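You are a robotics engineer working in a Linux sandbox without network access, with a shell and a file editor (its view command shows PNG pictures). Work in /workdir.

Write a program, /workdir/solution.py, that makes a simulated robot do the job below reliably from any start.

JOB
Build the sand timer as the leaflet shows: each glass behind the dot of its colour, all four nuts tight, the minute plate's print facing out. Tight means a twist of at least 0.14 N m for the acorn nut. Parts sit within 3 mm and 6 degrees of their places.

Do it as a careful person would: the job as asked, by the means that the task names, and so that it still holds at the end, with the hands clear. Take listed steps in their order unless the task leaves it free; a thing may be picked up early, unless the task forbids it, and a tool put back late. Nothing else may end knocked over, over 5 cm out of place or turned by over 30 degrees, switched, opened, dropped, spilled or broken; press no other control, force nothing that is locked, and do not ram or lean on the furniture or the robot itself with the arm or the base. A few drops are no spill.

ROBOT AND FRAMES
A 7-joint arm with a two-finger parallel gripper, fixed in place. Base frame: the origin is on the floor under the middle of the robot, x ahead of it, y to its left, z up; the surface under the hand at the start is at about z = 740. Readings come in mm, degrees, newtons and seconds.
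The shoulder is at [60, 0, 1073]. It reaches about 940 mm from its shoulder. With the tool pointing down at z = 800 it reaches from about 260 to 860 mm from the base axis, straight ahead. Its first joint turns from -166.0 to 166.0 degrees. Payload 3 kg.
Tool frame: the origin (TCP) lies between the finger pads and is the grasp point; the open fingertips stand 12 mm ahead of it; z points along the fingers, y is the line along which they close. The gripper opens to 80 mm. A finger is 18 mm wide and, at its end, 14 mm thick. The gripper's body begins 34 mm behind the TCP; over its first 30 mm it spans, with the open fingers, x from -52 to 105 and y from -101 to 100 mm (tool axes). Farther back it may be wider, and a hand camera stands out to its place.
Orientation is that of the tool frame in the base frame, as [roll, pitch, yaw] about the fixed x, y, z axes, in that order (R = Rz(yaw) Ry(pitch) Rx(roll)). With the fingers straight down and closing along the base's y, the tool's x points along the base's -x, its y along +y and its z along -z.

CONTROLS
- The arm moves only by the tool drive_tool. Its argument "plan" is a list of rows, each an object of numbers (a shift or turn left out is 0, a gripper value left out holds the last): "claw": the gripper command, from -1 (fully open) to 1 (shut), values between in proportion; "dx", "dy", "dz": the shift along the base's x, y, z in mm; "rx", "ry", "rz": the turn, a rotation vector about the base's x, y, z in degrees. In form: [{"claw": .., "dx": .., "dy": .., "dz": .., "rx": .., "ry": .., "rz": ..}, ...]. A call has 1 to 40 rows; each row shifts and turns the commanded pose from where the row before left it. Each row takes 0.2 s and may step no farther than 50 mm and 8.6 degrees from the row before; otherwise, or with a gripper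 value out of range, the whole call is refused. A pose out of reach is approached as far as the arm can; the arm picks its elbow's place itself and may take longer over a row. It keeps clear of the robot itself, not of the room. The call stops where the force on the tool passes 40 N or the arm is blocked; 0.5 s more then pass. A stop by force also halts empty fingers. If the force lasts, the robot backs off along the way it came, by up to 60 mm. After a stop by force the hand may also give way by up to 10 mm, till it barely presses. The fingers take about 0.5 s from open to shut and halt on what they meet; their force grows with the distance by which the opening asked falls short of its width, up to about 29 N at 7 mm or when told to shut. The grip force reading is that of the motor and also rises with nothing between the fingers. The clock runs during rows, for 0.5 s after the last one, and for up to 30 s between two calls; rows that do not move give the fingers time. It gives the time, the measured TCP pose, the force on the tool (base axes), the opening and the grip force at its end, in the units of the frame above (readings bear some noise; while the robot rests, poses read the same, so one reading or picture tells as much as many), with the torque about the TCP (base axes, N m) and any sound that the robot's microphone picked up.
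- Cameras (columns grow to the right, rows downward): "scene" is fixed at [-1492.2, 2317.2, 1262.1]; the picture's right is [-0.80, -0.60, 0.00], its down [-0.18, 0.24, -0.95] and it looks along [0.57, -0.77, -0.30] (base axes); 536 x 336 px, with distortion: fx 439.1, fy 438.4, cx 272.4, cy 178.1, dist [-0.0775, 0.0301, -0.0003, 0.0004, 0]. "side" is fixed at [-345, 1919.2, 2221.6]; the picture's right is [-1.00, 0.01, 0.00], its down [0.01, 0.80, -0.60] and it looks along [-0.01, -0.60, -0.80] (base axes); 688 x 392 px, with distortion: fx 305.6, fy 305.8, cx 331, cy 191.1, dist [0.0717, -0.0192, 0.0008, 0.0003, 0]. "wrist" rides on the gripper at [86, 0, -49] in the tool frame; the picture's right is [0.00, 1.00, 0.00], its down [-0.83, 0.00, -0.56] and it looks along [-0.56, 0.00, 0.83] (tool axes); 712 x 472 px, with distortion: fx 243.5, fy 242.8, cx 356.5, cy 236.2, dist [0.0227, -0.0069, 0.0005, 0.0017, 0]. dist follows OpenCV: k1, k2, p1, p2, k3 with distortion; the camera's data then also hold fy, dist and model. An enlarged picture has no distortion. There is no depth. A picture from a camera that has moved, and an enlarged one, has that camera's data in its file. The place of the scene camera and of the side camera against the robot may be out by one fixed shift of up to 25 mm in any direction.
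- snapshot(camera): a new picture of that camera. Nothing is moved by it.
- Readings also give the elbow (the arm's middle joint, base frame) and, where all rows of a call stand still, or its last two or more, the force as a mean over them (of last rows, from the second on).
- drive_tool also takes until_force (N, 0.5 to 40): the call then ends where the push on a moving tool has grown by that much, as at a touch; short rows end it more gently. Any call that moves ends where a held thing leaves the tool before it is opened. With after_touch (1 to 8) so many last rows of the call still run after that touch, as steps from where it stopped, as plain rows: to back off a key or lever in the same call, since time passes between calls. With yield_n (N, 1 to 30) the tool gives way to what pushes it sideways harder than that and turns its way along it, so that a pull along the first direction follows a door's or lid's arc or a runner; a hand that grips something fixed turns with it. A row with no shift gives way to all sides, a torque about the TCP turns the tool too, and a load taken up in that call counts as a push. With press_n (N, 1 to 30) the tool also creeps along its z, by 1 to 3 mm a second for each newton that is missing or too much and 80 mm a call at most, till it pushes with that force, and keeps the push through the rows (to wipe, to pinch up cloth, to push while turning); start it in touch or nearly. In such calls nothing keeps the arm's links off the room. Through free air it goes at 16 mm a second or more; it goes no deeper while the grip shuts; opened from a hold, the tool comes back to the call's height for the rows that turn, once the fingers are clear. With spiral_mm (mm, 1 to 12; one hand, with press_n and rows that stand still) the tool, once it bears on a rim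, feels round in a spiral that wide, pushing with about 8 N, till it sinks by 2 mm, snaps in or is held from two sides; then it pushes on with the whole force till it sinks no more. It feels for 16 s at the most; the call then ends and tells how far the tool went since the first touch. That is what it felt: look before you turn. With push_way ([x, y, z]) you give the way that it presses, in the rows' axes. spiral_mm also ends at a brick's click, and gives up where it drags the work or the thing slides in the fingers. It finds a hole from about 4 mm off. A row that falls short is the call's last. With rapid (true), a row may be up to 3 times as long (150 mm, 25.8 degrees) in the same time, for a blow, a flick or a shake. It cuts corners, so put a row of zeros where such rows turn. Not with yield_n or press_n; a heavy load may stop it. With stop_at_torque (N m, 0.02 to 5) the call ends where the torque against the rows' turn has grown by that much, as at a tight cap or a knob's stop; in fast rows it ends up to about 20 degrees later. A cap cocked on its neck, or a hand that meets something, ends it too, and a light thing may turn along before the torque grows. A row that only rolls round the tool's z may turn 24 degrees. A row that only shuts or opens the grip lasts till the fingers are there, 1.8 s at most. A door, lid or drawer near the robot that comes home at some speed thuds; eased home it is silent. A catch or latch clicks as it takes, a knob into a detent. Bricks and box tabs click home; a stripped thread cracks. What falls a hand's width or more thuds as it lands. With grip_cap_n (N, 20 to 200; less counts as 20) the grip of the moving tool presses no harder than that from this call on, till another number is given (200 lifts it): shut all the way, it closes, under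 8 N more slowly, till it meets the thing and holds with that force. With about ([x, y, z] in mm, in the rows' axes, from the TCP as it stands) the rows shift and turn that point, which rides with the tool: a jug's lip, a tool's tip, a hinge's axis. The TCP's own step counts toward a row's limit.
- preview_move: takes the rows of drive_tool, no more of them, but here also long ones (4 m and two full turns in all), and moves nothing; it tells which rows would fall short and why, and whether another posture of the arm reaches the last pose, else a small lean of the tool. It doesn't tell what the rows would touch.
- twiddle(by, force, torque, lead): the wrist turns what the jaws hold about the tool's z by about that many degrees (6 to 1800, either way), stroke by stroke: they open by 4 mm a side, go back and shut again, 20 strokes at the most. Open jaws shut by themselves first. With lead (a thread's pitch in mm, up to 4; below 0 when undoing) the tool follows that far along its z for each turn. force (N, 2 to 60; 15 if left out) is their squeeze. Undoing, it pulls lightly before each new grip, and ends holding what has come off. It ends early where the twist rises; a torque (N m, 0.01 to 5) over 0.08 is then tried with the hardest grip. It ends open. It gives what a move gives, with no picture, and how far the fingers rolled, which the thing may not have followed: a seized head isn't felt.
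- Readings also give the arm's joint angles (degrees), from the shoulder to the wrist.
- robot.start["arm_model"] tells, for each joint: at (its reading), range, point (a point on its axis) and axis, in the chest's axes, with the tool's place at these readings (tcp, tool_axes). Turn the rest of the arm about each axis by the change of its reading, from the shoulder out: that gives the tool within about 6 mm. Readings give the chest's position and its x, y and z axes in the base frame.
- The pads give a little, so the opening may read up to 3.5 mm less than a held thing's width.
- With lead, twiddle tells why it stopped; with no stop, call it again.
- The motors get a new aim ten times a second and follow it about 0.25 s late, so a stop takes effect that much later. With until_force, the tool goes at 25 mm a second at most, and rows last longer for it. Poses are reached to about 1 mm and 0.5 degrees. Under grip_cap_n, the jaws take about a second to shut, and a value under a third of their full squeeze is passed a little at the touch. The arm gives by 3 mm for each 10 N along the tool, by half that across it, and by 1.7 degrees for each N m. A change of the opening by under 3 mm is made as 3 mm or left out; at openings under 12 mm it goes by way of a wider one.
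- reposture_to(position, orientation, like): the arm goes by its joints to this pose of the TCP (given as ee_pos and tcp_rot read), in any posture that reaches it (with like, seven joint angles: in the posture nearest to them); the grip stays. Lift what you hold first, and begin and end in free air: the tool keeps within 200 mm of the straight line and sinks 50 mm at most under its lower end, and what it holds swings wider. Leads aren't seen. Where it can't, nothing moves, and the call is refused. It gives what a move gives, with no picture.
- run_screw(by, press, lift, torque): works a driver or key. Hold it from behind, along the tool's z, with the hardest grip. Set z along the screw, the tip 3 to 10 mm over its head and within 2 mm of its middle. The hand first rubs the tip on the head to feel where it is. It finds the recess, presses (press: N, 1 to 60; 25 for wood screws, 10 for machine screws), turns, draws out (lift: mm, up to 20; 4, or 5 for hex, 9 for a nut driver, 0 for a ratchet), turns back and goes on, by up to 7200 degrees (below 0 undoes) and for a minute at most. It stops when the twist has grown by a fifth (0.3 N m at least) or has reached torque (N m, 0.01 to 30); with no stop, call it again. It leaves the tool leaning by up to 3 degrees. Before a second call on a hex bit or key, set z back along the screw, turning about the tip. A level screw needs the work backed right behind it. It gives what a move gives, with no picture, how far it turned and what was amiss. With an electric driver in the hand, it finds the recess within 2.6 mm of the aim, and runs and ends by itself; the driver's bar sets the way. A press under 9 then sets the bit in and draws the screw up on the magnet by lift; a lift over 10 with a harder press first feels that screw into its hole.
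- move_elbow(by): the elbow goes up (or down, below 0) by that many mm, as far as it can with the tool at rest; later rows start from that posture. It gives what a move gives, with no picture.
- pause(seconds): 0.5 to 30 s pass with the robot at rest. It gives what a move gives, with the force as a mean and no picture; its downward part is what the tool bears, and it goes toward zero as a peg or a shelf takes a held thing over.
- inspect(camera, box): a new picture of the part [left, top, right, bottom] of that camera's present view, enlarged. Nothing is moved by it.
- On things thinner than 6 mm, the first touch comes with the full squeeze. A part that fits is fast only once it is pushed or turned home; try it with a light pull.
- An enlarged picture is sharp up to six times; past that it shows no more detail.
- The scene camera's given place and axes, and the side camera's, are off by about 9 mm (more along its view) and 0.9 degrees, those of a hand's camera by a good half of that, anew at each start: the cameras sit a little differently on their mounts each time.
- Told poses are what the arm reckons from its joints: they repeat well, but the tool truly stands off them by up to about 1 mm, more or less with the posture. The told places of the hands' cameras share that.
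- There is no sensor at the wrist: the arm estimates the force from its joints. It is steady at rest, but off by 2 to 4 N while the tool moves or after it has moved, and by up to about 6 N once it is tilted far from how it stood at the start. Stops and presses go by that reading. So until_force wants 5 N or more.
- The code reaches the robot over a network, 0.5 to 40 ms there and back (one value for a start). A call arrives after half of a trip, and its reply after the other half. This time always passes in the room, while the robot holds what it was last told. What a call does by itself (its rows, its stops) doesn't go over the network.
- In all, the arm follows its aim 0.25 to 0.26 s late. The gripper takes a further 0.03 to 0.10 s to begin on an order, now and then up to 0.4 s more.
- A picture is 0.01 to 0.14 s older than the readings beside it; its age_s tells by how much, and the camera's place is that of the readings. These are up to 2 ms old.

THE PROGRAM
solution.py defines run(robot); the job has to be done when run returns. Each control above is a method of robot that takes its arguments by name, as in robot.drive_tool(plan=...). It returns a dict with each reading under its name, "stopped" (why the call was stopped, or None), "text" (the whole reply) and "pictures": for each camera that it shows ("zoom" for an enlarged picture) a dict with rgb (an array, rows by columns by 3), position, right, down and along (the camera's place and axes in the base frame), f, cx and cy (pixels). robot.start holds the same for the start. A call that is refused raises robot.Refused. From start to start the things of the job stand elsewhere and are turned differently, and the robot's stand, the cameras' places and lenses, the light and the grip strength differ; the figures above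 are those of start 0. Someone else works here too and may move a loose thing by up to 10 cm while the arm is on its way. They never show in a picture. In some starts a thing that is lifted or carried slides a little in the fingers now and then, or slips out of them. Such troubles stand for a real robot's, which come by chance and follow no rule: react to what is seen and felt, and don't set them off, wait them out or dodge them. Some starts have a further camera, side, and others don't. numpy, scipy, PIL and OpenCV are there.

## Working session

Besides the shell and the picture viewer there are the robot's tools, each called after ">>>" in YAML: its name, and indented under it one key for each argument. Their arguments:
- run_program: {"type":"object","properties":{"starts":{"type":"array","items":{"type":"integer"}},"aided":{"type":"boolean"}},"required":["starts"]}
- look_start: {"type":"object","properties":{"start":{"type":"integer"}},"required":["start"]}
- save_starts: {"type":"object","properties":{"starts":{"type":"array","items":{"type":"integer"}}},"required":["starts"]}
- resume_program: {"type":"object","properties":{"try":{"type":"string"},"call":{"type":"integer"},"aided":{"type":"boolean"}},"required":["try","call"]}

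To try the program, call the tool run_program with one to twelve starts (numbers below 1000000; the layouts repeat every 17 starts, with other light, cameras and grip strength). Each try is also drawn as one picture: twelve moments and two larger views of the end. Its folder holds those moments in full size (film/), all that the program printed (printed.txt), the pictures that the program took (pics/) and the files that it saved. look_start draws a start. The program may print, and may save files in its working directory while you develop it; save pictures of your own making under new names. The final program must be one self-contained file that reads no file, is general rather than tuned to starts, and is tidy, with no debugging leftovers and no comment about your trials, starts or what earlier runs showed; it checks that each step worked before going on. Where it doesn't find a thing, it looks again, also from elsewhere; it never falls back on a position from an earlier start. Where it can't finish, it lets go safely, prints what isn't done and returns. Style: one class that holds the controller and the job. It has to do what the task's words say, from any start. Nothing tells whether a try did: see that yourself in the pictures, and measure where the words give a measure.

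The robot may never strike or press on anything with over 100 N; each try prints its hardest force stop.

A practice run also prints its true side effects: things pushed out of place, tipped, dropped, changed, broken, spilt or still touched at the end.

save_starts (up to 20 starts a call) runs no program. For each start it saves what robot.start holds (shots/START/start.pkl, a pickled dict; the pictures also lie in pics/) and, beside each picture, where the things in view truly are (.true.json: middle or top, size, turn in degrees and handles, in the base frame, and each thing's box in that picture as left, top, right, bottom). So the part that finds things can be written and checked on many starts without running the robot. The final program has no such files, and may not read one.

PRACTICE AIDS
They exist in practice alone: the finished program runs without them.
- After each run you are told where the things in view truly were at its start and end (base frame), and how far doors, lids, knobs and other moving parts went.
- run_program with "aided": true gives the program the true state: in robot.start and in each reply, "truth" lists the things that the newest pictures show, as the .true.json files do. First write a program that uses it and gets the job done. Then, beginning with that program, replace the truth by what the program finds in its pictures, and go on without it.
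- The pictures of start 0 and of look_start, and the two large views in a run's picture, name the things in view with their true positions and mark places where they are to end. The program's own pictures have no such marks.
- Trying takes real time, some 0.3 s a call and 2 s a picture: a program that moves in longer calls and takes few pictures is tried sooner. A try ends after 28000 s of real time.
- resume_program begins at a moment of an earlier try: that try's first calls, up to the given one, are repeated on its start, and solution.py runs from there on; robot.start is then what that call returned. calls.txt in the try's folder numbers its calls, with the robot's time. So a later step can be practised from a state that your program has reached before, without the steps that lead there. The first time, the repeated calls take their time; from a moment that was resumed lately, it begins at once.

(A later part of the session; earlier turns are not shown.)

```bash
cd /workdir && cat src/g_arm* src/h_plan*
```

```text
# ---------------------------------------------------------------- the arm

DOWN = np.diag([-1.0, 1.0, -1.0, 1.0])


def read_arm(start):
    """The arm's kinematic model, moved into the base frame."""
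    model = start["arm_model"]
    chest = shift(*start["chest position"])
    chest[:3, :3] = np.transpose(start["chest axes"])
    axes = unit(np.array(model["axis"]) @ chest[:3, :3].T)
    tool = shift(*model["tcp"])
    tool[:3, :3] = Rotation.from_matrix(np.transpose(model["tool_axes"])).as_matrix()
    return SimpleNamespace(at=np.array(model["at"]), limits=np.array(model["range"]).T, axes=axes,
                           crosses=np.array([np.cross(np.eye(3), axis) for axis in axes]),
                           points=apply(chest, model["point"]), tool=chest @ tool)


def forward(arm, joints):
    """For rows of joint angles: the tool's poses, and each joint's axis and a point on it."""
    angles = np.radians(joints - arm.at)[..., None, None]
    turns = np.eye(3) + np.sin(angles) * arm.crosses + (1 - np.cos(angles)) * (arm.crosses @ arm.crosses)
    links = np.tile(np.eye(4), joints.shape + (1, 1))
    links[..., :3, :3] = turns
    links[..., :3, 3] = arm.points - (turns @ arm.points[..., None])[..., 0]
    for i in range(1, 7):
        links[:, i] = links[:, i - 1] @ links[:, i]
    axes = (links[..., :3, :3] @ arm.axes[..., None])[..., 0]
    points = (links[..., :3, :3] @ arm.points[..., None])[..., 0] + links[..., :3, 3]
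    return links[:, 6] @ arm.tool, axes, points


def solve_arm(arm, poses, joints, rounds, upright=0.0):
    """Joint angles that reach the poses, found from a guess, and whether each does so within the joints' ranges.

    With upright above zero the elbow is drawn to stand over the line from the shoulder to the wrist.
    """
    joints = np.array(joints, float)
    for _ in range(rounds):
        tool, axes, points = forward(arm, joints)
        rotation = Rotation.from_matrix(poses[:, :3, :3] @ tool[:, :3, :3].transpose(0, 2, 1)).as_rotvec()
        error = np.c_[(poses[:, :3, 3] - tool[:, :3, 3]) / 400, rotation]
        slopes = np.concatenate([np.cross(axes, tool[:, None, :3, 3] - points) / 400, axes], 2)
        damping = (1e-4 + 0.05 * (error ** 2).sum(1))[:, None, None] * np.eye(6)
        solver = slopes @ np.linalg.inv(slopes.transpose(0, 2, 1) @ slopes + damping)
        pull = -upright * np.radians(joints) * [0, 0, 1, 0, 0.1, 0, 0]
        error -= (pull[:, None] @ slopes)[:, 0]
        joints += np.clip(np.degrees(pull + (solver @ error[..., None])[..., 0]), -25, 25)
        joints[:, 3] = np.maximum(joints[:, 3], 31)
    tool = forward(arm, joints)[0]
    reached = (np.abs(tool - poses)[:, :3].reshape(-1, 12) < np.tile([0.01, 0.01, 0.01, 1.0], 3)).all(1)
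    return joints, reached & ((joints > arm.limits[0] + 2) & (joints < arm.limits[1] - 2)).all(1)


def postures(arm, poses):
    """The usual posture, elbow up, for each of some tool poses, and whether it is in reach."""
    poses = np.asarray(poses)
    joints = np.tile([0.0, 25, 0, 105, 0, 50, 0], (len(poses), 1))
    joints[:, 0] = heading((poses[:, :3, 3] - 200 * poses[:, :3, 2] - arm.points[0]).T)
    tool = forward(arm, joints)[0]
    relative = tool[:, :3, :3].transpose(0, 2, 1) @ poses[:, :3, :3]
    joints[:, 6] = np.degrees(np.arctan2(relative[:, 1, 0] - relative[:, 0, 1], relative[:, 0, 0] + relative[:, 1, 1]))
    joints = solve_arm(arm, poses, joints, 16, upright=0.5)[0]
    middle = arm.limits[:, 6].mean()
    joints[:, 6] = (joints[:, 6] - middle + 180) % 360 - 180 + middle
    return solve_arm(arm, poses, joints, 6)



# ---------------------------------------------------------------- planning

WIDTHS = {"seat": 30, "glass": 20, "cap": 27, "spindle": 18, "top": 50, "nut": 22, "plate": 3}
# How high over its foot the fingertips take a standing part, and how far from its foot they take a lying one.
TIPS = {"seat": 11, "glass": 82, "cap": 7, "spindle": 82, "top": 1.5, "nut": 2, "plate": 20}
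GRIP_POINTS = {"seat": 12, "glass": 88, "cap": 9, "spindle": 89, "nut": 9.5}
PAD = 3.3
GATE_HEIGHT, GATE_RADII = 300.0, (400.0, 560.0)
YAWS = range(0, 360, 10)


def grid(xs, ys, z, spacing=6):
    return corners(*(np.linspace(*ends, 2 + int(np.ptp(ends) / spacing)) for ends in (xs, ys)), (z,))


def cloud(kind):
    """Points that cover a part's surface."""
    if kind == "plate":
        return np.vstack([grid((-65, 65), (-1.5, 1.5), z) for z in (16, 32)])
    if kind == "top":
        return np.vstack([grid(*np.c_[solid.min(0), solid.max(0)][:2], 12) for solid in SOLIDS[kind]])
    levels = np.linspace(HEIGHTS[kind], 0, 2 + int(HEIGHTS[kind] / 8))
    return np.vstack([circle_edge(0, 0, level, max(2, *(r for r, z in PROFILES[kind] if z >= level - 2)), 6)[:, :3]
                      for level in levels])


CLOUDS = {kind: cloud(kind) for kind in WIDTHS}
BASE_CLOUD = np.vstack([grid((-105, 105), (-70, 46), DECK, 8)]
                       + [circle_edge(x, y, z, 2.9)[::2, :3] for x, y in RODS for z in np.arange(ROD_TIP, DECK, -10)])
LEAFLET_CLOUD = apply(turn(x=90 - LEAFLET_LEAN), grid((-LEAFLET_WIDTH / 2, LEAFLET_WIDTH / 2), (0, LEAFLET_LENGTH + 6), 2, 12))
PEG_CLOUD = corners((-3, 3), (-3, 3), (12, 22, 32, 42))


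def pointing(yaw, tilt=0.0):
    """The tool's turn with the camera's side toward a heading; a tilt above zero leans the hand away from that side."""
    return turn(z=yaw + 180) @ DOWN @ turn(y=tilt)


def pinch(tips, yaw, tilt):
    """The tool's pose with the pads' middle over the origin and the fingertips at a height."""
    reach = 8.9 * np.cos(np.radians(tilt)) + 9.2 * abs(np.sin(np.radians(tilt)))
    return shift(z=tips + reach) @ pointing(yaw, tilt) @ shift(z=-PAD)


def opening(kind):
    return WIDTHS[kind] + (20 if kind in ("top", "plate") else 14)


def grasps(part):
    """Groups of tool poses that take a part, the plainest first; within a group it sits alike in the fingers."""
    kind, pose, tips = part.kind, part.pose, TIPS[part.kind]
    if kind == "plate":
        return [[pose @ turn(z=end) @ shift(z=5) @ turn(x=side * roll) @ shift(x=-59) @ pinch(tips - 5, 0, tilt)]
                for roll in (0, 5, 9, 13) for tilt in (25, 15, 35) for end in (0, 180) for side in (-1, 1)[:2 if roll else 1]]
    if kind == "top":
        return [[pose @ turn(z=end) @ shift(x=x) @ pinch(tips, 0, tilt) for end in (0, 180)]
                for x in (0, -15, 15, -28, 28) for tilt in (0, 15, -15, 30)]
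    if is_upright(part):
        return [[pose @ pinch(tips, yaw, tilt) for yaw in range(0, 360, 10 if tilt < 30 else 5)]
                for tilt in (0, -10, 10, 20, -20, 30, 40, 50)]
    if pose[2, 2] < -0.9:
        head = pose @ shift(z=HEIGHTS[kind]) @ turn(x=180)
        return [[head @ pinch(max(1.5, HEIGHTS[kind] - 19), yaw, tilt) for yaw in YAWS] for tilt in (50, 0, 25)]
    below = shift(*apply(pose, [0, 0, GRIP_POINTS[kind]]) - [0, 0, RADII[kind]]) @ turn(z=heading(pose[:3, 2]))
    return [[below @ pinch(max(1.3, RADII[kind] - 11), yaw, tilt)] for yaw, tilt in ((180, 50), (0, -25), (180, 0), (0, 0), (180, 25))]


def hold_of(part, tool):
    """A part's pose in the tool's frame once the pads have centred and squared it."""
    (x, _, z), axis = apply(inverse(tool), part.pose[:3, 3]), part.pose[:3, 2] @ tool[:3, :3]
    reverse = part.kind == "plate" and part.pose[:3, 1] @ tool[:3, 1] < 0
    return shift(x, 0, z) @ turn(y=heading(axis[[2, 0]])) @ turn(z=180 * reverse)


def resting(kind, spot, yaw, lean):
    """The pose of a part that leans by some angle and touches the level of a spot."""
    pose = turn(z=yaw) @ turn(y=lean) @ shift(z=-HEIGHTS[kind] / 2)
    return shift(*spot) @ shift(z=-apply(pose, np.vstack(SOLIDS[kind]))[:, 2].min()) @ pose


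def wall_room(scene, points):
    """How far points lie inside the walls."""
    return np.min([points[..., :2] @ normal - offset for normal, offset in scene.walls], axis=0)


def room(scene, poses, solids):
    """For each tool pose, how far some convex solids that ride with the tool keep from the scene's points and walls."""
    vertices = np.vstack(solids)
    span = np.linalg.norm(vertices, axis=1).max() + 30
    near = scene.points[((scene.points > poses[:, :3, 3].min(0) - span) & (scene.points < poses[:, :3, 3].max(0) + span)).all(1)]
    planes = [np.unique(ConvexHull(solid).equations.round(3), axis=0) for solid in solids]
    result = []
    for pose in poses:
        local = (near - pose[:3, 3]) @ pose[:3, :3]
        local = local[((local > vertices.min(0) - 30) & (local < vertices.max(0) + 30)).all(1)]
        gaps = [(local @ faces[:, :3].T + faces[:, 3]).max(1).min(initial=30) for faces in planes]
        result.append(min(*gaps, wall_room(scene, apply(pose, vertices)).min()))
    return np.array(result)


def lowest(scene, poses, solids):
    """For each tool pose, how far some solids that ride with the tool keep above the table."""
    return (poses[:, 2, :3] @ np.vstack(solids).T).min(1) + poses[:, 2, 3] - scene.table


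def comfort(arm, scene, poses, gap):
    """How roomy and easy each tool pose is; minus infinity where it is blocked or out of reach."""
    poses = np.asarray(poses)
    joints, reached = postures(arm, poses)
    reached &= (np.abs(joints - arm.limits[:, None]) > 5).all((0, 2)) & (lowest(scene, poses, fingers(gap)) > 0)
    merits = np.full(len(poses), -np.inf)
    if reached.any():
        poses, joints = poses[reached], joints[reached]
        elbow, wrist = forward(arm, joints)[2][:, [3, 5]].transpose(1, 0, 2)
        links = [np.minimum(np.minimum(wall_room(scene, middle), middle[:, 2] - scene.table), scene.tree.query(middle)[0]) - 65
                 for middle in (wrist, wrist + 100 * unit(elbow - wrist))]
        body = np.min([room(scene, poses, BODY), lowest(scene, poses, BODY), *links], axis=0)
        tips = room(scene, poses, fingers(gap))
        strain = 0.3 * np.maximum(0, 55 - joints[:, 3]) + 0.01 * np.abs(joints[:, 6] - arm.limits[:, 6].mean())
        merit = 5 * np.log(np.clip(body, 1, 20) * np.clip(tips, 1, 10) / 200) - strain
        merits[reached] = np.where((body > 2.5) & (tips > 1.5), merit, -np.inf)
    return merits


def between(start, goal, spacing):
    step = difference(start, goal)
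    return [nudge(start, step * share) for share in np.linspace(0, 1, 2 + int(np.linalg.norm(step[:3]) / spacing))]


def gate_of(arm, table, pose):
    """The pose, high up and near the robot, from which the arm may swing freely."""
    outward = pose[:2, 3] - arm.points[0, :2]
    place = arm.points[0, :2] + unit(outward) * np.clip(np.linalg.norm(outward), *GATE_RADII)
    return shift(*place - pose[:2, 3], table + GATE_HEIGHT - pose[2, 3]) @ pose


def route(arm, scene, poses, gap, load):
    """The best way from a gate to one of some tool poses, straight down at the end, with a load as solids."""
    poses = np.reshape(poses, (-1, 4, 4))
    merits = comfort(arm, scene, poses, gap) if len(poses) else np.zeros(0)
    for index in np.argsort(-merits)[:min(8, np.isfinite(merits).sum())]:
        pose, gate = poses[index], gate_of(arm, scene.table, poses[index])
        foot = lowest(scene, pose[None], fingers(gap) + [load])[0]
        for lift in dict.fromkeys(max(45, height - foot) for height in (175, 140, 105, 70)):
            lifted = shift(z=lift) @ pose
            across = between(lifted, gate, 30)
            merit = comfort(arm, scene, between(pose, lifted, 20) + across, gap).min()
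            if np.isfinite(merit) and room(scene, np.array(across), [load]).min() > 6:
                return SimpleNamespace(pose=pose, lifted=lifted, gate=gate, merit=merit)
    return None


def load_of(kind, hold):
    """The corners of the box round a held part, in the tool's frame."""
    vertices = np.vstack(SOLIDS[kind])
    return apply(hold, corners(*np.c_[vertices.min(0), vertices.max(0)]))


def route_to(arm, scene, kind, hold, goals):
    """The best way to bring a held part to one of some poses."""
    return route(arm, scene, [goal @ inverse(hold) for goal in goals], WIDTHS[kind] + 10, load_of(kind, hold))


def transfer(arm, scene, part, goals):
    """The best way to take a part so that it can be brought to one of the poses that goals gives for its hold."""
    best, groups = None, grasps(part)
    for rank, group in enumerate(groups):
        cost, hold = 6 * rank / len(groups), hold_of(part, group[0])
        if best and best.merit > -4 - cost:
            break
        taking = route(arm, scene, group, opening(part.kind), load_of(part.kind, hold))
        putting = taking and route_to(arm, scene, part.kind, hold, goals(hold))
        if putting:
            taking.part, taking.merit = part, taking.merit + putting.merit - cost
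            best = taking if not best or taking.merit > best.merit else best
    return best


def free_spots(arm, scene, radius):
    """Places on the table, within easy reach and clear for some radius, that have the most room round them."""
    places = np.array([arm.points[0] * [1, 1, 0] + apply(turn(z=a), [r, 0, scene.table])
                       for r in range(380, 700, 30) for a in range(-120, 121, 4)])
    places = places[scene.area[tuple(np.round((places[:, :2] - MAP[:2, 2]) / CELL).astype(int).T[::-1])]]
    low, high = (KDTree(scene.points[scene.points[:, 2] > scene.table + z, :2]).query(places[:, :2])[0] for z in (0, 45))
    scores = np.minimum(low, radius + 50) + np.minimum(np.minimum(high, wall_room(scene, places)), 200) / 3
    found = []
    for index in np.argsort(-scores):
        if len(found) < 5 and low[index] > radius and all(np.linalg.norm(places[index] - other) > 90 for other in found):
            found.append(places[index])
    return found


def rests(arm, scene, kind):
    """Lists of poses in which to leave a part on the table, the best first: upright, about to stand up, and lying."""
    spots = [] if kind == "plate" else free_spots(arm, scene, 115 if kind == "top" else 45)
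    for leans in ((0,), (-15, 15))[:2 if HEIGHTS[kind] < 50 else 1]:
        yield [resting(kind, spot, yaw, lean) for spot in spots for yaw in range(0, 360, 30) for lean in leans]
    if kind in GRIP_POINTS and spots:
        poses = [resting(kind, spot, yaw, lean) for spot in spots for yaw in range(0, 360, 20) for lean in (-90, 90)]
        merits = comfort(arm, scene, [grasps(SimpleNamespace(kind=kind, pose=pose))[0][0] for pose in poses], opening(kind))
        yield [pose for pose, merit in zip(poses, merits) if merit > merits.max() - 3]
        yield [resting(kind, spot, yaw, lean) for spot in spots for yaw in range(0, 360, 30) for lean in (-105, 105)]


def push_poses(end, x):
    """Tool poses on the base with the outside of a wide open finger in the slot's line at x, facing the middle."""
    stances = (90, 20), (90, 30), (90, 14), (-90, -20), (-90, -14)
    return np.array([shift(x + end * 54.2, SLOT_Y) @ pinch(37, yaw, tilt) for yaw, tilt in stances])


def come_to_rest(kind, pose):
    """The pose in which a part settles, upright or lying, from where it is let go."""
    spot = [*apply(pose, [0, 0, HEIGHTS[kind] / 2])[:2], apply(pose, np.vstack(SOLIDS[kind]))[:, 2].min()]
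    if pose[2, 2] > 0.9:
        return resting(kind, spot, heading(pose[:3, 0]), 0)
    return resting(kind, spot, heading(pose[:3, 2]), 90)
```

```bash
cd /workdir && cat src/i_job*
```

```text
# ---------------------------------------------------------------- the job

TABLE = 740.0
NUT_TORQUE, NUT_PITCH, NUT_START = 0.2, 1.0, 5.6
# The leaflet's steps: the kind of part, its colour, its foot's place on the base, and how far it slides in.
STEPS = ([("seat", "wood", (x, 0, 14), 8) for x in POCKETS]
         + [("glass", None, (x, 0, 19.5), 14.5) for x in POCKETS]
         + [("cap", "steel", (x, 0, 102.5), 12) for x in POCKETS]
         + [("spindle", "wood", (x, y, DECK), ROD_TIP - DECK) for x, y in RODS]
         + [("top", "walnut", (0, 0, 118), 19)]
         + [("nut", "yellow", (x, y, 130), 1.5) for x, y in RODS]
         + [("plate", "ivory", (0, SLOT_Y, DECK - SLOT_DEPTH), SLOT_DEPTH + 1)])
TRIAL_OFFSETS = (0, 0), (0, 0), (1.3, 0), (-1.3, 0), (0, 1.3), (0, -1.3)
TILES = [(x, y, x + 360, y + 240) for x in (0, 352) for y in (0, 232)]


def camera_pose(picture):
    pose = shift(*picture["position"])
    pose[:3, :3] = Rotation.from_matrix(np.c_[picture["right"], picture["down"], picture["along"]]).as_matrix()
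    return pose


def rows_between(start, goal, step):
    change = difference(start, goal)
    count = int(np.ceil(max(np.linalg.norm(change[:3]) / step, np.linalg.norm(change[3:]) / 8, 1e-6)))
    return [dict(zip(("dx", "dy", "dz", "rx", "ry", "rz"), (change / count).tolist()))] * count


class TimerBuilder:
    """Controls the arm and its camera, keeps track of the table, and works through the leaflet.

    A step that goes wrong raises RuntimeError; the hand then backs out and the job goes on from what is known.
    """

    def __init__(self, robot):
        self.robot, self.arm = robot, read_arm(robot.start)
        self.read(robot.start)
        self.aim, self.exit_height = self.tool, None
        picture = robot.start["pictures"]["wrist"]
        self.focal, self.centre = picture["f"], np.array([picture["cx"], picture["cy"]])
        self.size, self.tint = np.array(picture["rgb"].shape[1::-1]), table_tint(picture["rgb"])
        self.mount, self.correction = inverse(self.tool) @ camera_pose(picture), np.eye(4)
        self.table, self.bearing = TABLE, None
        self.base = self.leaflet = self.held = self.walls = self.area = self.fixtures = None
        self.surveyed, self.loose, self.pegs = False, [], []
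        self.steps = [SimpleNamespace(kind=kind, colour=colour, pose=shift(*place), entry=entry, placed=False, done=False)
                      for kind, colour, place, entry in STEPS]

    # -------- moving

    def read(self, reading):
        self.reading, self.gap = reading, reading["finger_gap"]
        self.tool = shift(*reading["ee_pos"])
        self.tool[:3, :3] = Rotation.from_euler("xyz", reading["tcp_rot"], degrees=True).as_matrix()

    def command(self, control, goal, **arguments):
        """Runs a control that is to end at a goal, and tells whether it got there."""
        self.read(control(**arguments))
        self.aim = self.tool if self.reading["stopped"] or goal is None else goal
        if self.held and self.gap < 1:
            kind, self.held, self.surveyed = self.held.kind, None, False
            raise RuntimeError(f"the {kind} has slipped out of the fingers")
        return not self.reading["stopped"]

    def drive(self, rows, goal, **options):
        for first in range(0, len(rows), 40):
            if not self.command(self.robot.drive_tool, goal, plan=rows[first:first + 40], **options):
                return False
        return True

    def move(self, *goals, step=45, gap=None):
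        """Goes through free air to each goal in turn, in straight lines."""
        rows = [] if gap is None else [{"claw": 1 - gap / 40}]
        for start, goal in zip((self.aim,) + goals, goals):
            rows += rows_between(start, goal, step) + [{"dx": 0}]
        if not self.drive(rows, goals[-1]):
            raise RuntimeError(f"a move was stopped: {self.reading['stopped']}")

    def feel(self, goal, step=1.5, force=6):
        """Goes toward a goal till the tool touches something, and tells whether it did."""
        return not self.drive(rows_between(self.aim, goal, step), goal, until_force=force)

    def grip(self, gap):
        self.drive([{"claw": 1 - gap / 40}], self.aim)

    def fly(self, goal, splits=2):
        """Swings the arm from one high pose to another."""
        joints = postures(self.arm, [goal])[0][0]
        turns = Rotation.from_matrix(goal[:3, :3]).as_euler("xyz", degrees=True)
        try:
            if not self.command(self.robot.reposture_to, goal, position=goal[:3, 3].tolist(),
                                orientation=turns.tolist(), like=joints.tolist()):
                raise RuntimeError(f"a swing was stopped: {self.reading['stopped']}")
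        except self.robot.Refused:
            if not splits:
                raise
            halfway = forward(self.arm, (joints[None] + self.reading["joint angles"]) / 2)[0][0]
            self.fly(gate_of(self.arm, self.table, halfway), splits - 1)
            self.fly(goal, splits - 1)

    def enter(self, way, gap=None):
        """Goes by a way's gate to the pose straight over its end."""
        self.leave()
        self.fly(way.gate)
        self.exit_height = way.lifted[2, 3]
        self.move(way.lifted, gap=gap)

    def leave(self):
        """Backs straight up out of the work, and on to its gate."""
        if self.exit_height is not None:
            lifted = shift(z=max(0, self.exit_height - self.aim[2, 3])) @ self.aim
            self.move(lifted, gate_of(self.arm, self.table, lifted))
            self.exit_height = None

    # -------- looking

    def view(self, boxes):
        pictures = [self.robot.inspect(camera="wrist", box=[int(v) for v in box])["pictures"]["zoom"] for box in boxes]
        rgb, focal, centre = stitch(pictures)
        view = SimpleNamespace(rgb=np.nan_to_num(rgb).round().astype(np.uint8), hidden=np.isnan(rgb[..., 0]), focal=focal,
                               centre=centre, pose=camera_pose(pictures[0]) @ self.correction, table=self.tint)
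        hide_hand(view, self.tool, self.gap, 6 if self.base is None else 1)
        return view

    def look(self, points, margin):
        """An enlarged view of some points and what lies within a margin of them."""
        camera = SimpleNamespace(pose=self.tool @ self.mount @ self.correction, focal=self.focal, centre=self.centre)
        pixels = np.clip(project(camera, points[:, None] + margin * np.r_[np.eye(3), -np.eye(3)])[0].reshape(-1, 2), 0, self.size)
        half = np.clip((np.ptp(pixels, axis=0) / self.size).max(), 1 / 6, 1) * self.size / 2
        middle = np.clip((pixels.min(0) + pixels.max(0)) / 2, half, self.size - half)
        return self.view([(*middle - half, *middle + half)])

    def hide_held(self, view):
        if self.held:
            hide(view, [apply(self.tool @ self.held.hold, solid) for solid in SOLIDS[self.held.kind]])
        return view

    def tour(self, stations, look):
        """What look gives at each of some high tool poses that is in reach."""
        self.leave()
        views = []
        for station, reached in zip(stations, postures(self.arm, stations)[1]):
            if reached:
                self.fly(station)
                self.move(station)
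                views.append(self.hide_held(look()))
        return views

    def panorama(self, near, far):
        """Views of the table from stations at some angles to its middle, near the robot and far from it."""
        stations = ([turn(z=self.bearing + a) @ shift(420, 0, self.table + 310) @ pointing(180) for a in near]
                    + [turn(z=self.bearing + a) @ shift(660, 0, self.table + 260) @ pointing(0, 30) for a in far])
        return self.tour(stations, lambda: self.view(TILES))

    def face_table(self):
        """Finds the heading in which the table lies."""
        views = [self.view([(0, 0, *self.size)])]
        for _ in range(2):
            places = cell_points(np.argwhere(seen_through(views, self.table))[:, ::-1])
            places = places[np.linalg.norm(places, axis=1) < 560]
            self.bearing = heading(unit(places).mean(0) if len(places) else self.tool[:2, 3])
            views += self.panorama([0], [])

    def calibrate_on_base(self, views):
        """Finds the base, and by it how the camera truly sits on the hand; the views are set right to suit."""
        base, colours = find_base(views, self.table)
        if base is None:
            raise RuntimeError("the base was not found")
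        stations = [shift(*base[:2, 3], self.table + z) @ pointing(heading(base[:3, 3]) + yaw, tilt) @ shift(x=back)
                    for yaw, tilt, z, back in ((0, 25, 260, 0), (75, 10, 200, 20), (180, 0, 250, 70), (250, 15, 210, 10))]
        close = self.tour(stations, lambda: self.look(apply(base, BASE_CLOUD[BASE_CLOUD[:, 2] == DECK]), 8))
        correction, base, misfit = calibrate(close + crop(views, base[:3, 3] + [0, 0, 50], 135, 6), base)
        if misfit > 2:
            raise RuntimeError("the views of the base do not agree")
        self.correction, self.base, self.table = correction, base, base[2, 3]
        for view in views:
            view.pose = view.pose @ correction
        for step, colour in zip([step for step in self.steps if step.kind == "glass"], colours):
            step.colour = colour

    def survey(self):
        """Looks over the whole table for the parts still wanted, and again from elsewhere if some are missing."""
        self.leave()
        if not self.held:
            self.grip(0)
        if self.bearing is None:
            self.face_table()
        play = np.random.uniform(-6, 6) if self.area is not None else 0
        views = self.panorama(np.array([-30, 0, 30]) + play, np.array([27, 0, -24]) + play)
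        if self.base is None:
            self.calibrate_on_base(views)
        else:
            self.find_base_again(views)
        if not self.take_stock(views):
            self.take_stock(views + self.panorama([-15, 15], [40, 13, -12]))
        self.surveyed = True

    def take_stock(self, views):
        """Maps the table from some views, and tells whether all parts were found."""
        bare = seen_through(views, self.table + 3)
        outline = find_table(bare)
        self.walls, self.area = find_walls(outline), morph(cells_within(outline), cv2.MORPH_ERODE, 15)
        leaflet = find_leaflet(views, self.table, self.area & ~bare)
        self.leaflet = self.leaflet if leaflet is None else leaflet
        if self.leaflet is not None:
            self.area &= ~cells_within(apply(self.leaflet, corners((-215, 215), (-3, 300), (0,))))
        area = self.area & ~cells_within(apply(self.base, BASE_CLOUD))
        wanted = [(step.kind, step.colour) for step in self.steps if not step.placed]
        if self.held:
            wanted.remove((self.held.kind, self.held.colour))
        self.loose = find_parts(views, self.table, area, wanted)
        self.pegs += [apply(part.pose, PEG_CLOUD) for part in self.loose
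                      if part.kind == "spindle" and is_upright(part) and part.pose[2, 3] > self.table + 4]
        self.fixtures = find_fixtures(area & ~bare, self.loose, self.table)
        return len(self.loose) == len(wanted) and self.leaflet is not None

    def fit_base(self, views, guess, reach):
        """The base's pose within reach of a guess and its match, leaving out what the fitted parts hide."""
        views = [SimpleNamespace(**vars(view)) for view in views]
        for view in views:
            hide(view, [apply(guess @ step.pose, solid) for step in self.steps if step.placed for solid in SOLIDS[step.kind]])
        guesses = [search(views, base_edges, guess @ turn(z=a), grid_shifts(reach, 1.5), 1.5) for a in (0, -2, 2, -4, 4)]
        pose = refine(views, base_edges, max(guesses, key=lambda entry: entry[1])[0], LEVEL, (2, 1.5, 1, 0.6, 0.4, 0.4))
        return pose, match(views, base_edges, pose, 0.5)

    def find_base_again(self, views):
        for guess in (self.base, None):
            guess = find_base(views, self.table)[0] if guess is None else guess
            if guess is not None:
                pose, score = self.fit_base(crop(views, guess[:3, 3], 135), guess, 12)
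                if score > 0.55:
                    self.base = pose
                    return
        raise RuntimeError("the base was not found again")

    def sight_base(self, reach):
        """Sets the base's pose right from where the hand is."""
        view = self.hide_held(self.look(apply(self.base, BASE_CLOUD[BASE_CLOUD[:, 2] == DECK]), reach))
        pose, score = self.fit_base([view], self.base, reach)
        if score < 0.5:
            self.surveyed = False
            raise RuntimeError("the base is not where it was")
        self.base = pose

    def sight(self, part, reach):
        """Sets a loose part's pose right from where the hand is."""
        found = relocate(self.look(apply(part.pose, CLOUDS[part.kind]), reach + 8), part, reach, self.table)
        if found.score < 0.5:
            self.surveyed = False
            raise RuntimeError(f"the {part.kind} is not where it was")
        part.pose = found.pose

    def sight_held(self):
        """Sets right how the held part sits in the fingers, also where it has slid or swung."""
        kind, hold, edges = self.held.kind, self.held.hold, EDGES[self.held.kind]
        views = [self.look(apply(self.tool @ hold, CLOUDS[kind]), 10)]
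        across, closing, along = self.tool[:3, :3].T
        kept = refine(views, edges, self.tool @ hold, LEVEL * [[1], [1], [0.3]], (1.0, 0.6, 0.4, 0.4))
        swings = [self.tool @ shift(z=PAD) @ turn(y=a) @ shift(z=-PAD) @ hold for a in range(-24, 25, 3)]
        guesses = [search(views, edges, pose, grid_shifts(12, 1.5, np.array([across, along])), 1.5) for pose in swings]
        guesses.sort(key=lambda entry: -entry[1])
        freedom = [[*across, 0, 0, 0], [*along, 0, 0, 0], [0, 0, 0, *closing], [*closing / 3, 0, 0, 0]]
        slid = max((refine(views, edges, pose, freedom) for pose, _ in guesses[:3]), key=lambda pose: match(views, edges, pose, 0.5))
        gain = match(views, edges, slid, 0.5) - match(views, edges, kept, 0.5)
        self.held.hold = inverse(self.tool) @ (slid if gain > 0.15 else kept)

    def sight_fitted(self, step):
        """Whether a part is seen in its place on the base, from where the hand is."""
        place, edges = self.base @ step.pose, EDGES[step.kind]
        views = [self.look(apply(place, CLOUDS[step.kind]), 8)]
        pose = refine(views, edges, place, np.eye(6)[:3])
        return match(views, edges, pose, 0.5) > 0.4 and np.linalg.norm(pose[:3, 3] - place[:3, 3]) < 3

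    def sight_plate(self):
        """Looks at the timer's front: which end of the plate stands out of the slot (0 for neither), and how far."""
        scene = self.scene()
        stations = ([self.base @ shift(0, SLOT_Y - ahead, 175) @ pointing(yaw) for yaw in range(-150, -29, 30)] for ahead in (60, 25, -10))
        way = next(filter(None, (route(self.arm, scene, poses, 80, FINGER[0]) for poses in stations)), None)
< truncated lines 281-310 >
...may be brought next, given how it is held."""
        steps = self.steps_for(part)
        if part.kind == "plate":
            end = np.sign(inverse(hold)[0, 3])
            poses = [plate_in_slot(end, out) for out in (36, 44, 50) if steps and self.push_way(end, out)]
            return [self.base @ pose @ turn(x=2) @ turn(y=-0.7 * end) for pose in poses]
        if hold[2, 2] > -0.85:
            return []
        if part.kind == "nut":
            squared = np.abs(apply(hold, [[0, 0, 0], [0, 0, 28]]) - [[0, 0, 14], [0, 0, -14]]).max() < 2
            return [self.base @ shift(z=NUT_START) @ step.pose @ turn(z=a) for step in steps for a in YAWS if squared]
        return [self.base @ step.pose @ turn(z=a) for step in steps for a in ((0, 180) if part.kind == "top" else YAWS)]

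    def push_way(self, end, out):
        """The way to where a finger can push the plate home from so far out."""
        scene = self.scene()
        homes, starts = (self.base @ push_poses(end, end * x) for x in (SLOT_END - 3, SLOT_END + out + 8))
        merits = comfort(self.arm, scene, homes, 80)
        return route(self.arm, scene, starts[merits > merits.max() - 4], 80, FINGER[0])

    def plan_fitting(self, part, without=()):
        return transfer(self.arm, self.scene([part, *without]), part, lambda hold: self.goals(part, hold))

    def plan_moving(self, part, without=()):
        """A way to take a part so that it can be left upright on a free spot, or at least nearer to upright."""
        scene = self.scene([part, *without])
        for poses in rests(self.arm, scene, part.kind):
            plan = transfer(self.arm, scene, part, lambda hold: poses)
            if plan or is_upright(part):
                return plan
        return None

    def wanted(self):
        return sorted(filter(self.steps_for, self.loose), key=lambda part: np.linalg.norm(part.pose[:2, 3]))

    def plan_next(self, without=()):
        """A way to take a part that is due: for its place on the base, or else for a spot from where it can go there."""
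        plans = [self.plan_fitting(part, without) for part in self.wanted() if is_upright(part)]
        if any(plans):
            return max(filter(None, plans), key=lambda plan: plan.merit)
        for part in self.wanted():
            spots = free_spots(self.arm, self.scene([part, *without]), 45) if part.kind != "plate" else []
            if spots and self.plan_fitting(SimpleNamespace(**{**vars(part), "pose": shift(*spots[0])}), [part, *without]):
                plan = self.plan_moving(part, without)
                if plan:
                    return plan
        return None

    def plan_clearing(self):
        """A way to take a loose part that blocks the next step."""
        places = [self.base[:3, 3]] + [part.pose[:3, 3] for part in self.wanted()]
        others = [part for part in self.loose if part.kind != "plate" and not self.steps_for(part)]
        others.sort(key=lambda part: np.linalg.norm(places - part.pose[:3, 3], axis=1).min())
        if others and self.plan_next(others):
            needed = list(others)
            for part in reversed(others):
                fewer = [other for other in needed if other is not part]
                needed = fewer if self.plan_next(fewer) else needed
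            return next(filter(None, map(self.plan_moving, needed)), None)
        return None

    def plan_shifting(self):
        """The least shift of the timer over the table that makes good room for the next step."""
        start, scene, best = self.base, self.scene(timer=False), (-np.inf, None)
        body = [corners((-105, 105), (-70, 46), (0, 160))]
        least = min(10, room(scene, start[None], body)[0] - 1)
        for distance in (30, 48, 70, 100, 140):
            if best[0] > -16 - 0.1 * distance:
                break
            for a in range(0, 360, 30):
                goal = shift(*apply(turn(z=a), [distance, 0, 0])) @ start
                if room(scene, np.array(between(start, goal, 12)), body).min() > least:
                    self.base = goal
                    plan = self.carrying_way(start) and self.plan_next()
                    self.base = start
                    if plan and plan.merit - 0.1 * distance > best[0]:
                        best = plan.merit - 0.1 * distance, goal
        return best[1]

    def carrying_way(self, other):
        """The way to a grip on the top's waist that the arm can keep while the timer shifts to another pose."""
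        grips = np.array([pose for group in grasps(SimpleNamespace(kind="top", pose=shift(z=118)))[:3] for pose in group])
        grips = grips[postures(self.arm, other @ grips)[1]]
        return route(self.arm, self.scene(), self.base @ grips, opening("top"), FINGER[0])

    # -------- handling

    def take(self, way):
        """Picks a loose part up, looking at it twice on the way down."""
        part = way.part
        grasp = inverse(part.pose) @ way.pose
        self.enter(way, opening(part.kind))
        self.sight(part, 12)
        self.move(shift(z=22) @ part.pose @ grasp)
        self.sight(part, 4)
        self.move(shift(z=14) @ part.pose @ grasp, step=10)
        if self.feel(part.pose @ grasp, 3, 7) and self.tool[2, 3] > (part.pose @ grasp)[2, 3] + 2.5:
            self.surveyed = False
            raise RuntimeError(f"the hand met something over the {part.kind}")
        self.grip(0)
        if not max(1, WIDTHS[part.kind] - 3.5) < self.gap < WIDTHS[part.kind] + 1.5:
            self.grip(opening(part.kind))
            self.surveyed = False
            raise RuntimeError(f"the fingers missed the {part.kind}")
        part.hold, self.held = hold_of(part, self.tool), part
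        self.loose = [other for other in self.loose if other is not part]
        self.move(shift(z=45 if part.kind == "spindle" else 20) @ self.aim, step=12)
        self.leave()

    def release(self):
        part, self.held = self.held, None
        self.grip(WIDTHS[part.kind] + 10)
        self.move(shift(z=30) @ self.aim, step=15)

    def set_down(self):
        """Leaves the held part on a free spot, upright if the hold allows, or else where it was taken from."""
        part, scene = self.held, self.scene()
        self.sight_held()
        choices = chain(rests(self.arm, scene, part.kind), [[part.pose]])
        way = next(filter(None, (route_to(self.arm, scene, part.kind, part.hold, poses) for poses in choices)), None)
        if not way:
            raise RuntimeError(f"there is no room to set the {part.kind} down")
        self.enter(way)
        self.move(shift(z=25) @ way.pose)
        if not self.feel(shift(z=5) @ way.pose, 4):
            self.feel(shift(z=-4) @ way.pose)
        if self.tool[2, 3] > way.pose[2, 3] + 5:
            self.surveyed = False
            raise RuntimeError(f"the {part.kind} met something over its spot")
        part.pose = come_to_rest(part.kind, self.tool @ part.hold)
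        self.release()
        self.loose.append(part)

    def install(self, way):
        """Brings the held part into its place, and lets go only once it has gone in."""
        part = self.held
        goal = inverse(self.base) @ way.pose @ part.hold
        step = min(self.steps_for(part), key=lambda step: np.linalg.norm(step.pose[:3, 3] - goal[:3, 3]))
        self.enter(way)
        self.sight_base(12)
        self.sight_held()
        for x, y in TRIAL_OFFSETS:
            self.move(shift(z=step.entry + 10) @ self.placing(goal))
            self.sight_base(3)
            self.sight_held()
            target = self.placing(goal @ shift(x, y))
            if self.lower(step, target):
                break
            self.move(shift(z=target[2, 3] + step.entry + 10 - self.aim[2, 3]) @ self.aim, step=10)
        else:
            raise RuntimeError(f"the {part.kind} does not go in")
        step.placed, step.way = True, way
        if part.kind == "nut":
            self.held = None
            self.screw(step)
        else:
            self.release()
        if part.kind != "plate":
            self.confirm(step)

    def placing(self, goal):
        """The tool's pose that puts the held part at a pose on the base, provided that the hand has room there."""
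        target = self.base @ goal @ inverse(self.held.hold)
        if not np.isfinite(comfort(self.arm, self.scene(), [target], self.gap)[0]) or not self.goals(self.held, self.held.hold):
            raise RuntimeError(f"the {self.held.kind} can no longer go in this way")
        return target

    def lower(self, step, target):
        """Lowers the held part by touch, and tells whether it has come to rest as deep as it should."""
        self.move(shift(z=step.entry + 4) @ target, step=4)
        if step.kind == "plate":
            # The leading corner is drawn across the slot as it sinks, so that it catches there.
            sweep = (2, 2), (2, -1), (-2, -3), (0, -4)
            self.move(*(shift(*side * self.base[:2, 1], step.entry + z) @ target for side, z in sweep), step=0.7)
        if step.kind == "spindle" and not self.feel(shift(z=step.entry - 8) @ target):
            self.feel(shift(z=8) @ target, 5, 8)
        height = np.inf
        while target[2, 3] + 2.5 < self.tool[2, 3] < height - 1.5:
            height = self.tool[2, 3]
            self.feel(shift(z=-5) @ target)
        return -(1.6 if step.kind == "plate" else 2.5) < self.tool[2, 3] - target[2, 3] < 2.5

    def screw(self, step):
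        """Turns the nut between the fingers down till the twist has twice risen to what is asked."""
        stops = 0
        for _ in range(7):
            self.command(self.robot.twiddle, None, by=1800, force=15, torque=NUT_TORQUE, lead=NUT_PITCH)
            reason = self.reading["stopped"] or ""
            stops = stops + 1 if "torque asked" in reason or "too hard" in reason else 0
            if stops == 2 or self.tool[2, 3] < self.table + 142.5:
                break
        self.move(shift(z=30) @ self.aim, step=15)
        if stops < 2:
            raise RuntimeError("a nut does not come tight")

    def confirm(self, step):
        """Counts a step as done if its part is seen in place, and else as yet to do."""
        self.sight_base(12)
        step.done = step.placed = self.sight_fitted(step)
        if not step.done:
            self.surveyed = False
            raise RuntimeError(f"the {step.kind} is not seen in its place")

    def finish(self, step):
        """Goes back to a part that is on the base, to bring it fully home and check it."""
        if step.kind == "plate":
            self.push_plate(step)
            return
        self.enter(step.way, opening(step.kind))
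        if step.kind == "nut":
            self.sight_base(12)
            grip = shift(*apply(self.base @ step.pose, [0, 0, 16]) - self.aim[:3, 3]) @ self.aim
            self.move(shift(z=20) @ grip)
            self.feel(grip, 3, 7)
            self.screw(step)
        self.confirm(step)

    def push_plate(self, step):
        """Looks at the plate, and unless it is home, slides it along the slot with a finger till it drops in."""
        score, end, out = self.sight_plate()
        if score < 0.5:
            step.placed = self.surveyed = False
            raise RuntimeError("the plate is not seen in its slot")
        step.done = end == 0
        if step.done:
            return
        way = self.push_way(end, out)
        if not way:
            raise RuntimeError("there is no room to push the plate home")
        self.enter(way, 80)
        self.move(shift(z=30) @ way.pose)
        if self.feel(way.pose, 3, 7):
            raise RuntimeError("the hand met something beside the plate")
        self.feel(shift(*-end * (out + 11) * self.base[:2, 0]) @ way.pose, 2, 6)
        self.move(way.pose, step=10)

    def shift_timer(self, goal):
        """Takes the timer by its top's waist and moves it, barely lifted, to another pose on the table."""
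        way = self.carrying_way(goal)
        grasp = inverse(self.base) @ way.pose
        self.enter(way, opening("top"))
        self.sight_base(12)
        self.move(shift(z=16) @ self.base @ grasp)
        self.feel(self.base @ grasp, 3, 7)
        self.grip(0)
        try:
            if abs(self.gap - WIDTHS["top"]) > 3:
                raise RuntimeError("the fingers missed the timer's top")
            self.move(shift(z=5) @ self.aim, shift(z=5) @ goal @ grasp, goal @ grasp, step=6)
        finally:
            self.base = shift(*(self.tool @ inverse(grasp))[:2, 3] - self.base[:2, 3]) @ self.base
            self.grip(opening("top"))
        self.move(shift(z=45) @ self.aim)
        self.sight_base(12)

    # -------- the job

    def advance(self):
        """Does the one thing that brings the job on from its present state."""
        self.leave()
        if not self.surveyed:
            self.survey()
        unfinished = [step for step in self.steps if step.placed and not step.done]
        if self.held:
            way = route_to(self.arm, self.scene(), self.held.kind, self.held.hold, self.goals(self.held, self.held.hold))
            if way:
                self.install(way)
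            else:
                self.set_down()
        elif unfinished:
            self.finish(unfinished[0])
        elif not self.wanted():
            self.surveyed = False
            raise RuntimeError(f"no {self.due()[0].kind} was found")
        else:
            plan = self.plan_next() or self.plan_clearing()
            goal = self.plan_shifting() if not plan and self.due()[0].kind in ("nut", "plate") else None
            if plan:
                self.take(plan)
            elif goal is not None:
                self.shift_timer(goal)
            else:
                self.surveyed = False
                raise RuntimeError(f"there is no way to fit a {self.due()[0].kind}")

    def withdraw(self):
        """Sets down whatever is still held, and takes the hand clear."""
        self.leave()
        if self.held:
            self.set_down()
            self.leave()

    def attempt(self, action):
        """Does something, and tells whether it went without trouble."""
        try:
            action()
        except (RuntimeError, self.robot.Refused) as trouble:
            print(f"Trouble: {trouble}")
            return False
        return True

    def run(self):
        moves = troubles = 0
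        while self.due() and moves < 24 and troubles < 7:
            done = sum(step.done for step in self.steps)
            troubles += not self.attempt(self.advance)
            moves += 1
            if sum(step.done for step in self.steps) > done:
                moves = troubles = 0
        for _ in range(3):
            if self.attempt(self.withdraw):
                break
        left = [step.kind for step in self.steps if not step.done]
        print(f"Not done: {', '.join(left)}." if left else "The sand timer is built.")


def run(robot):
    TimerBuilder(robot).run()
```

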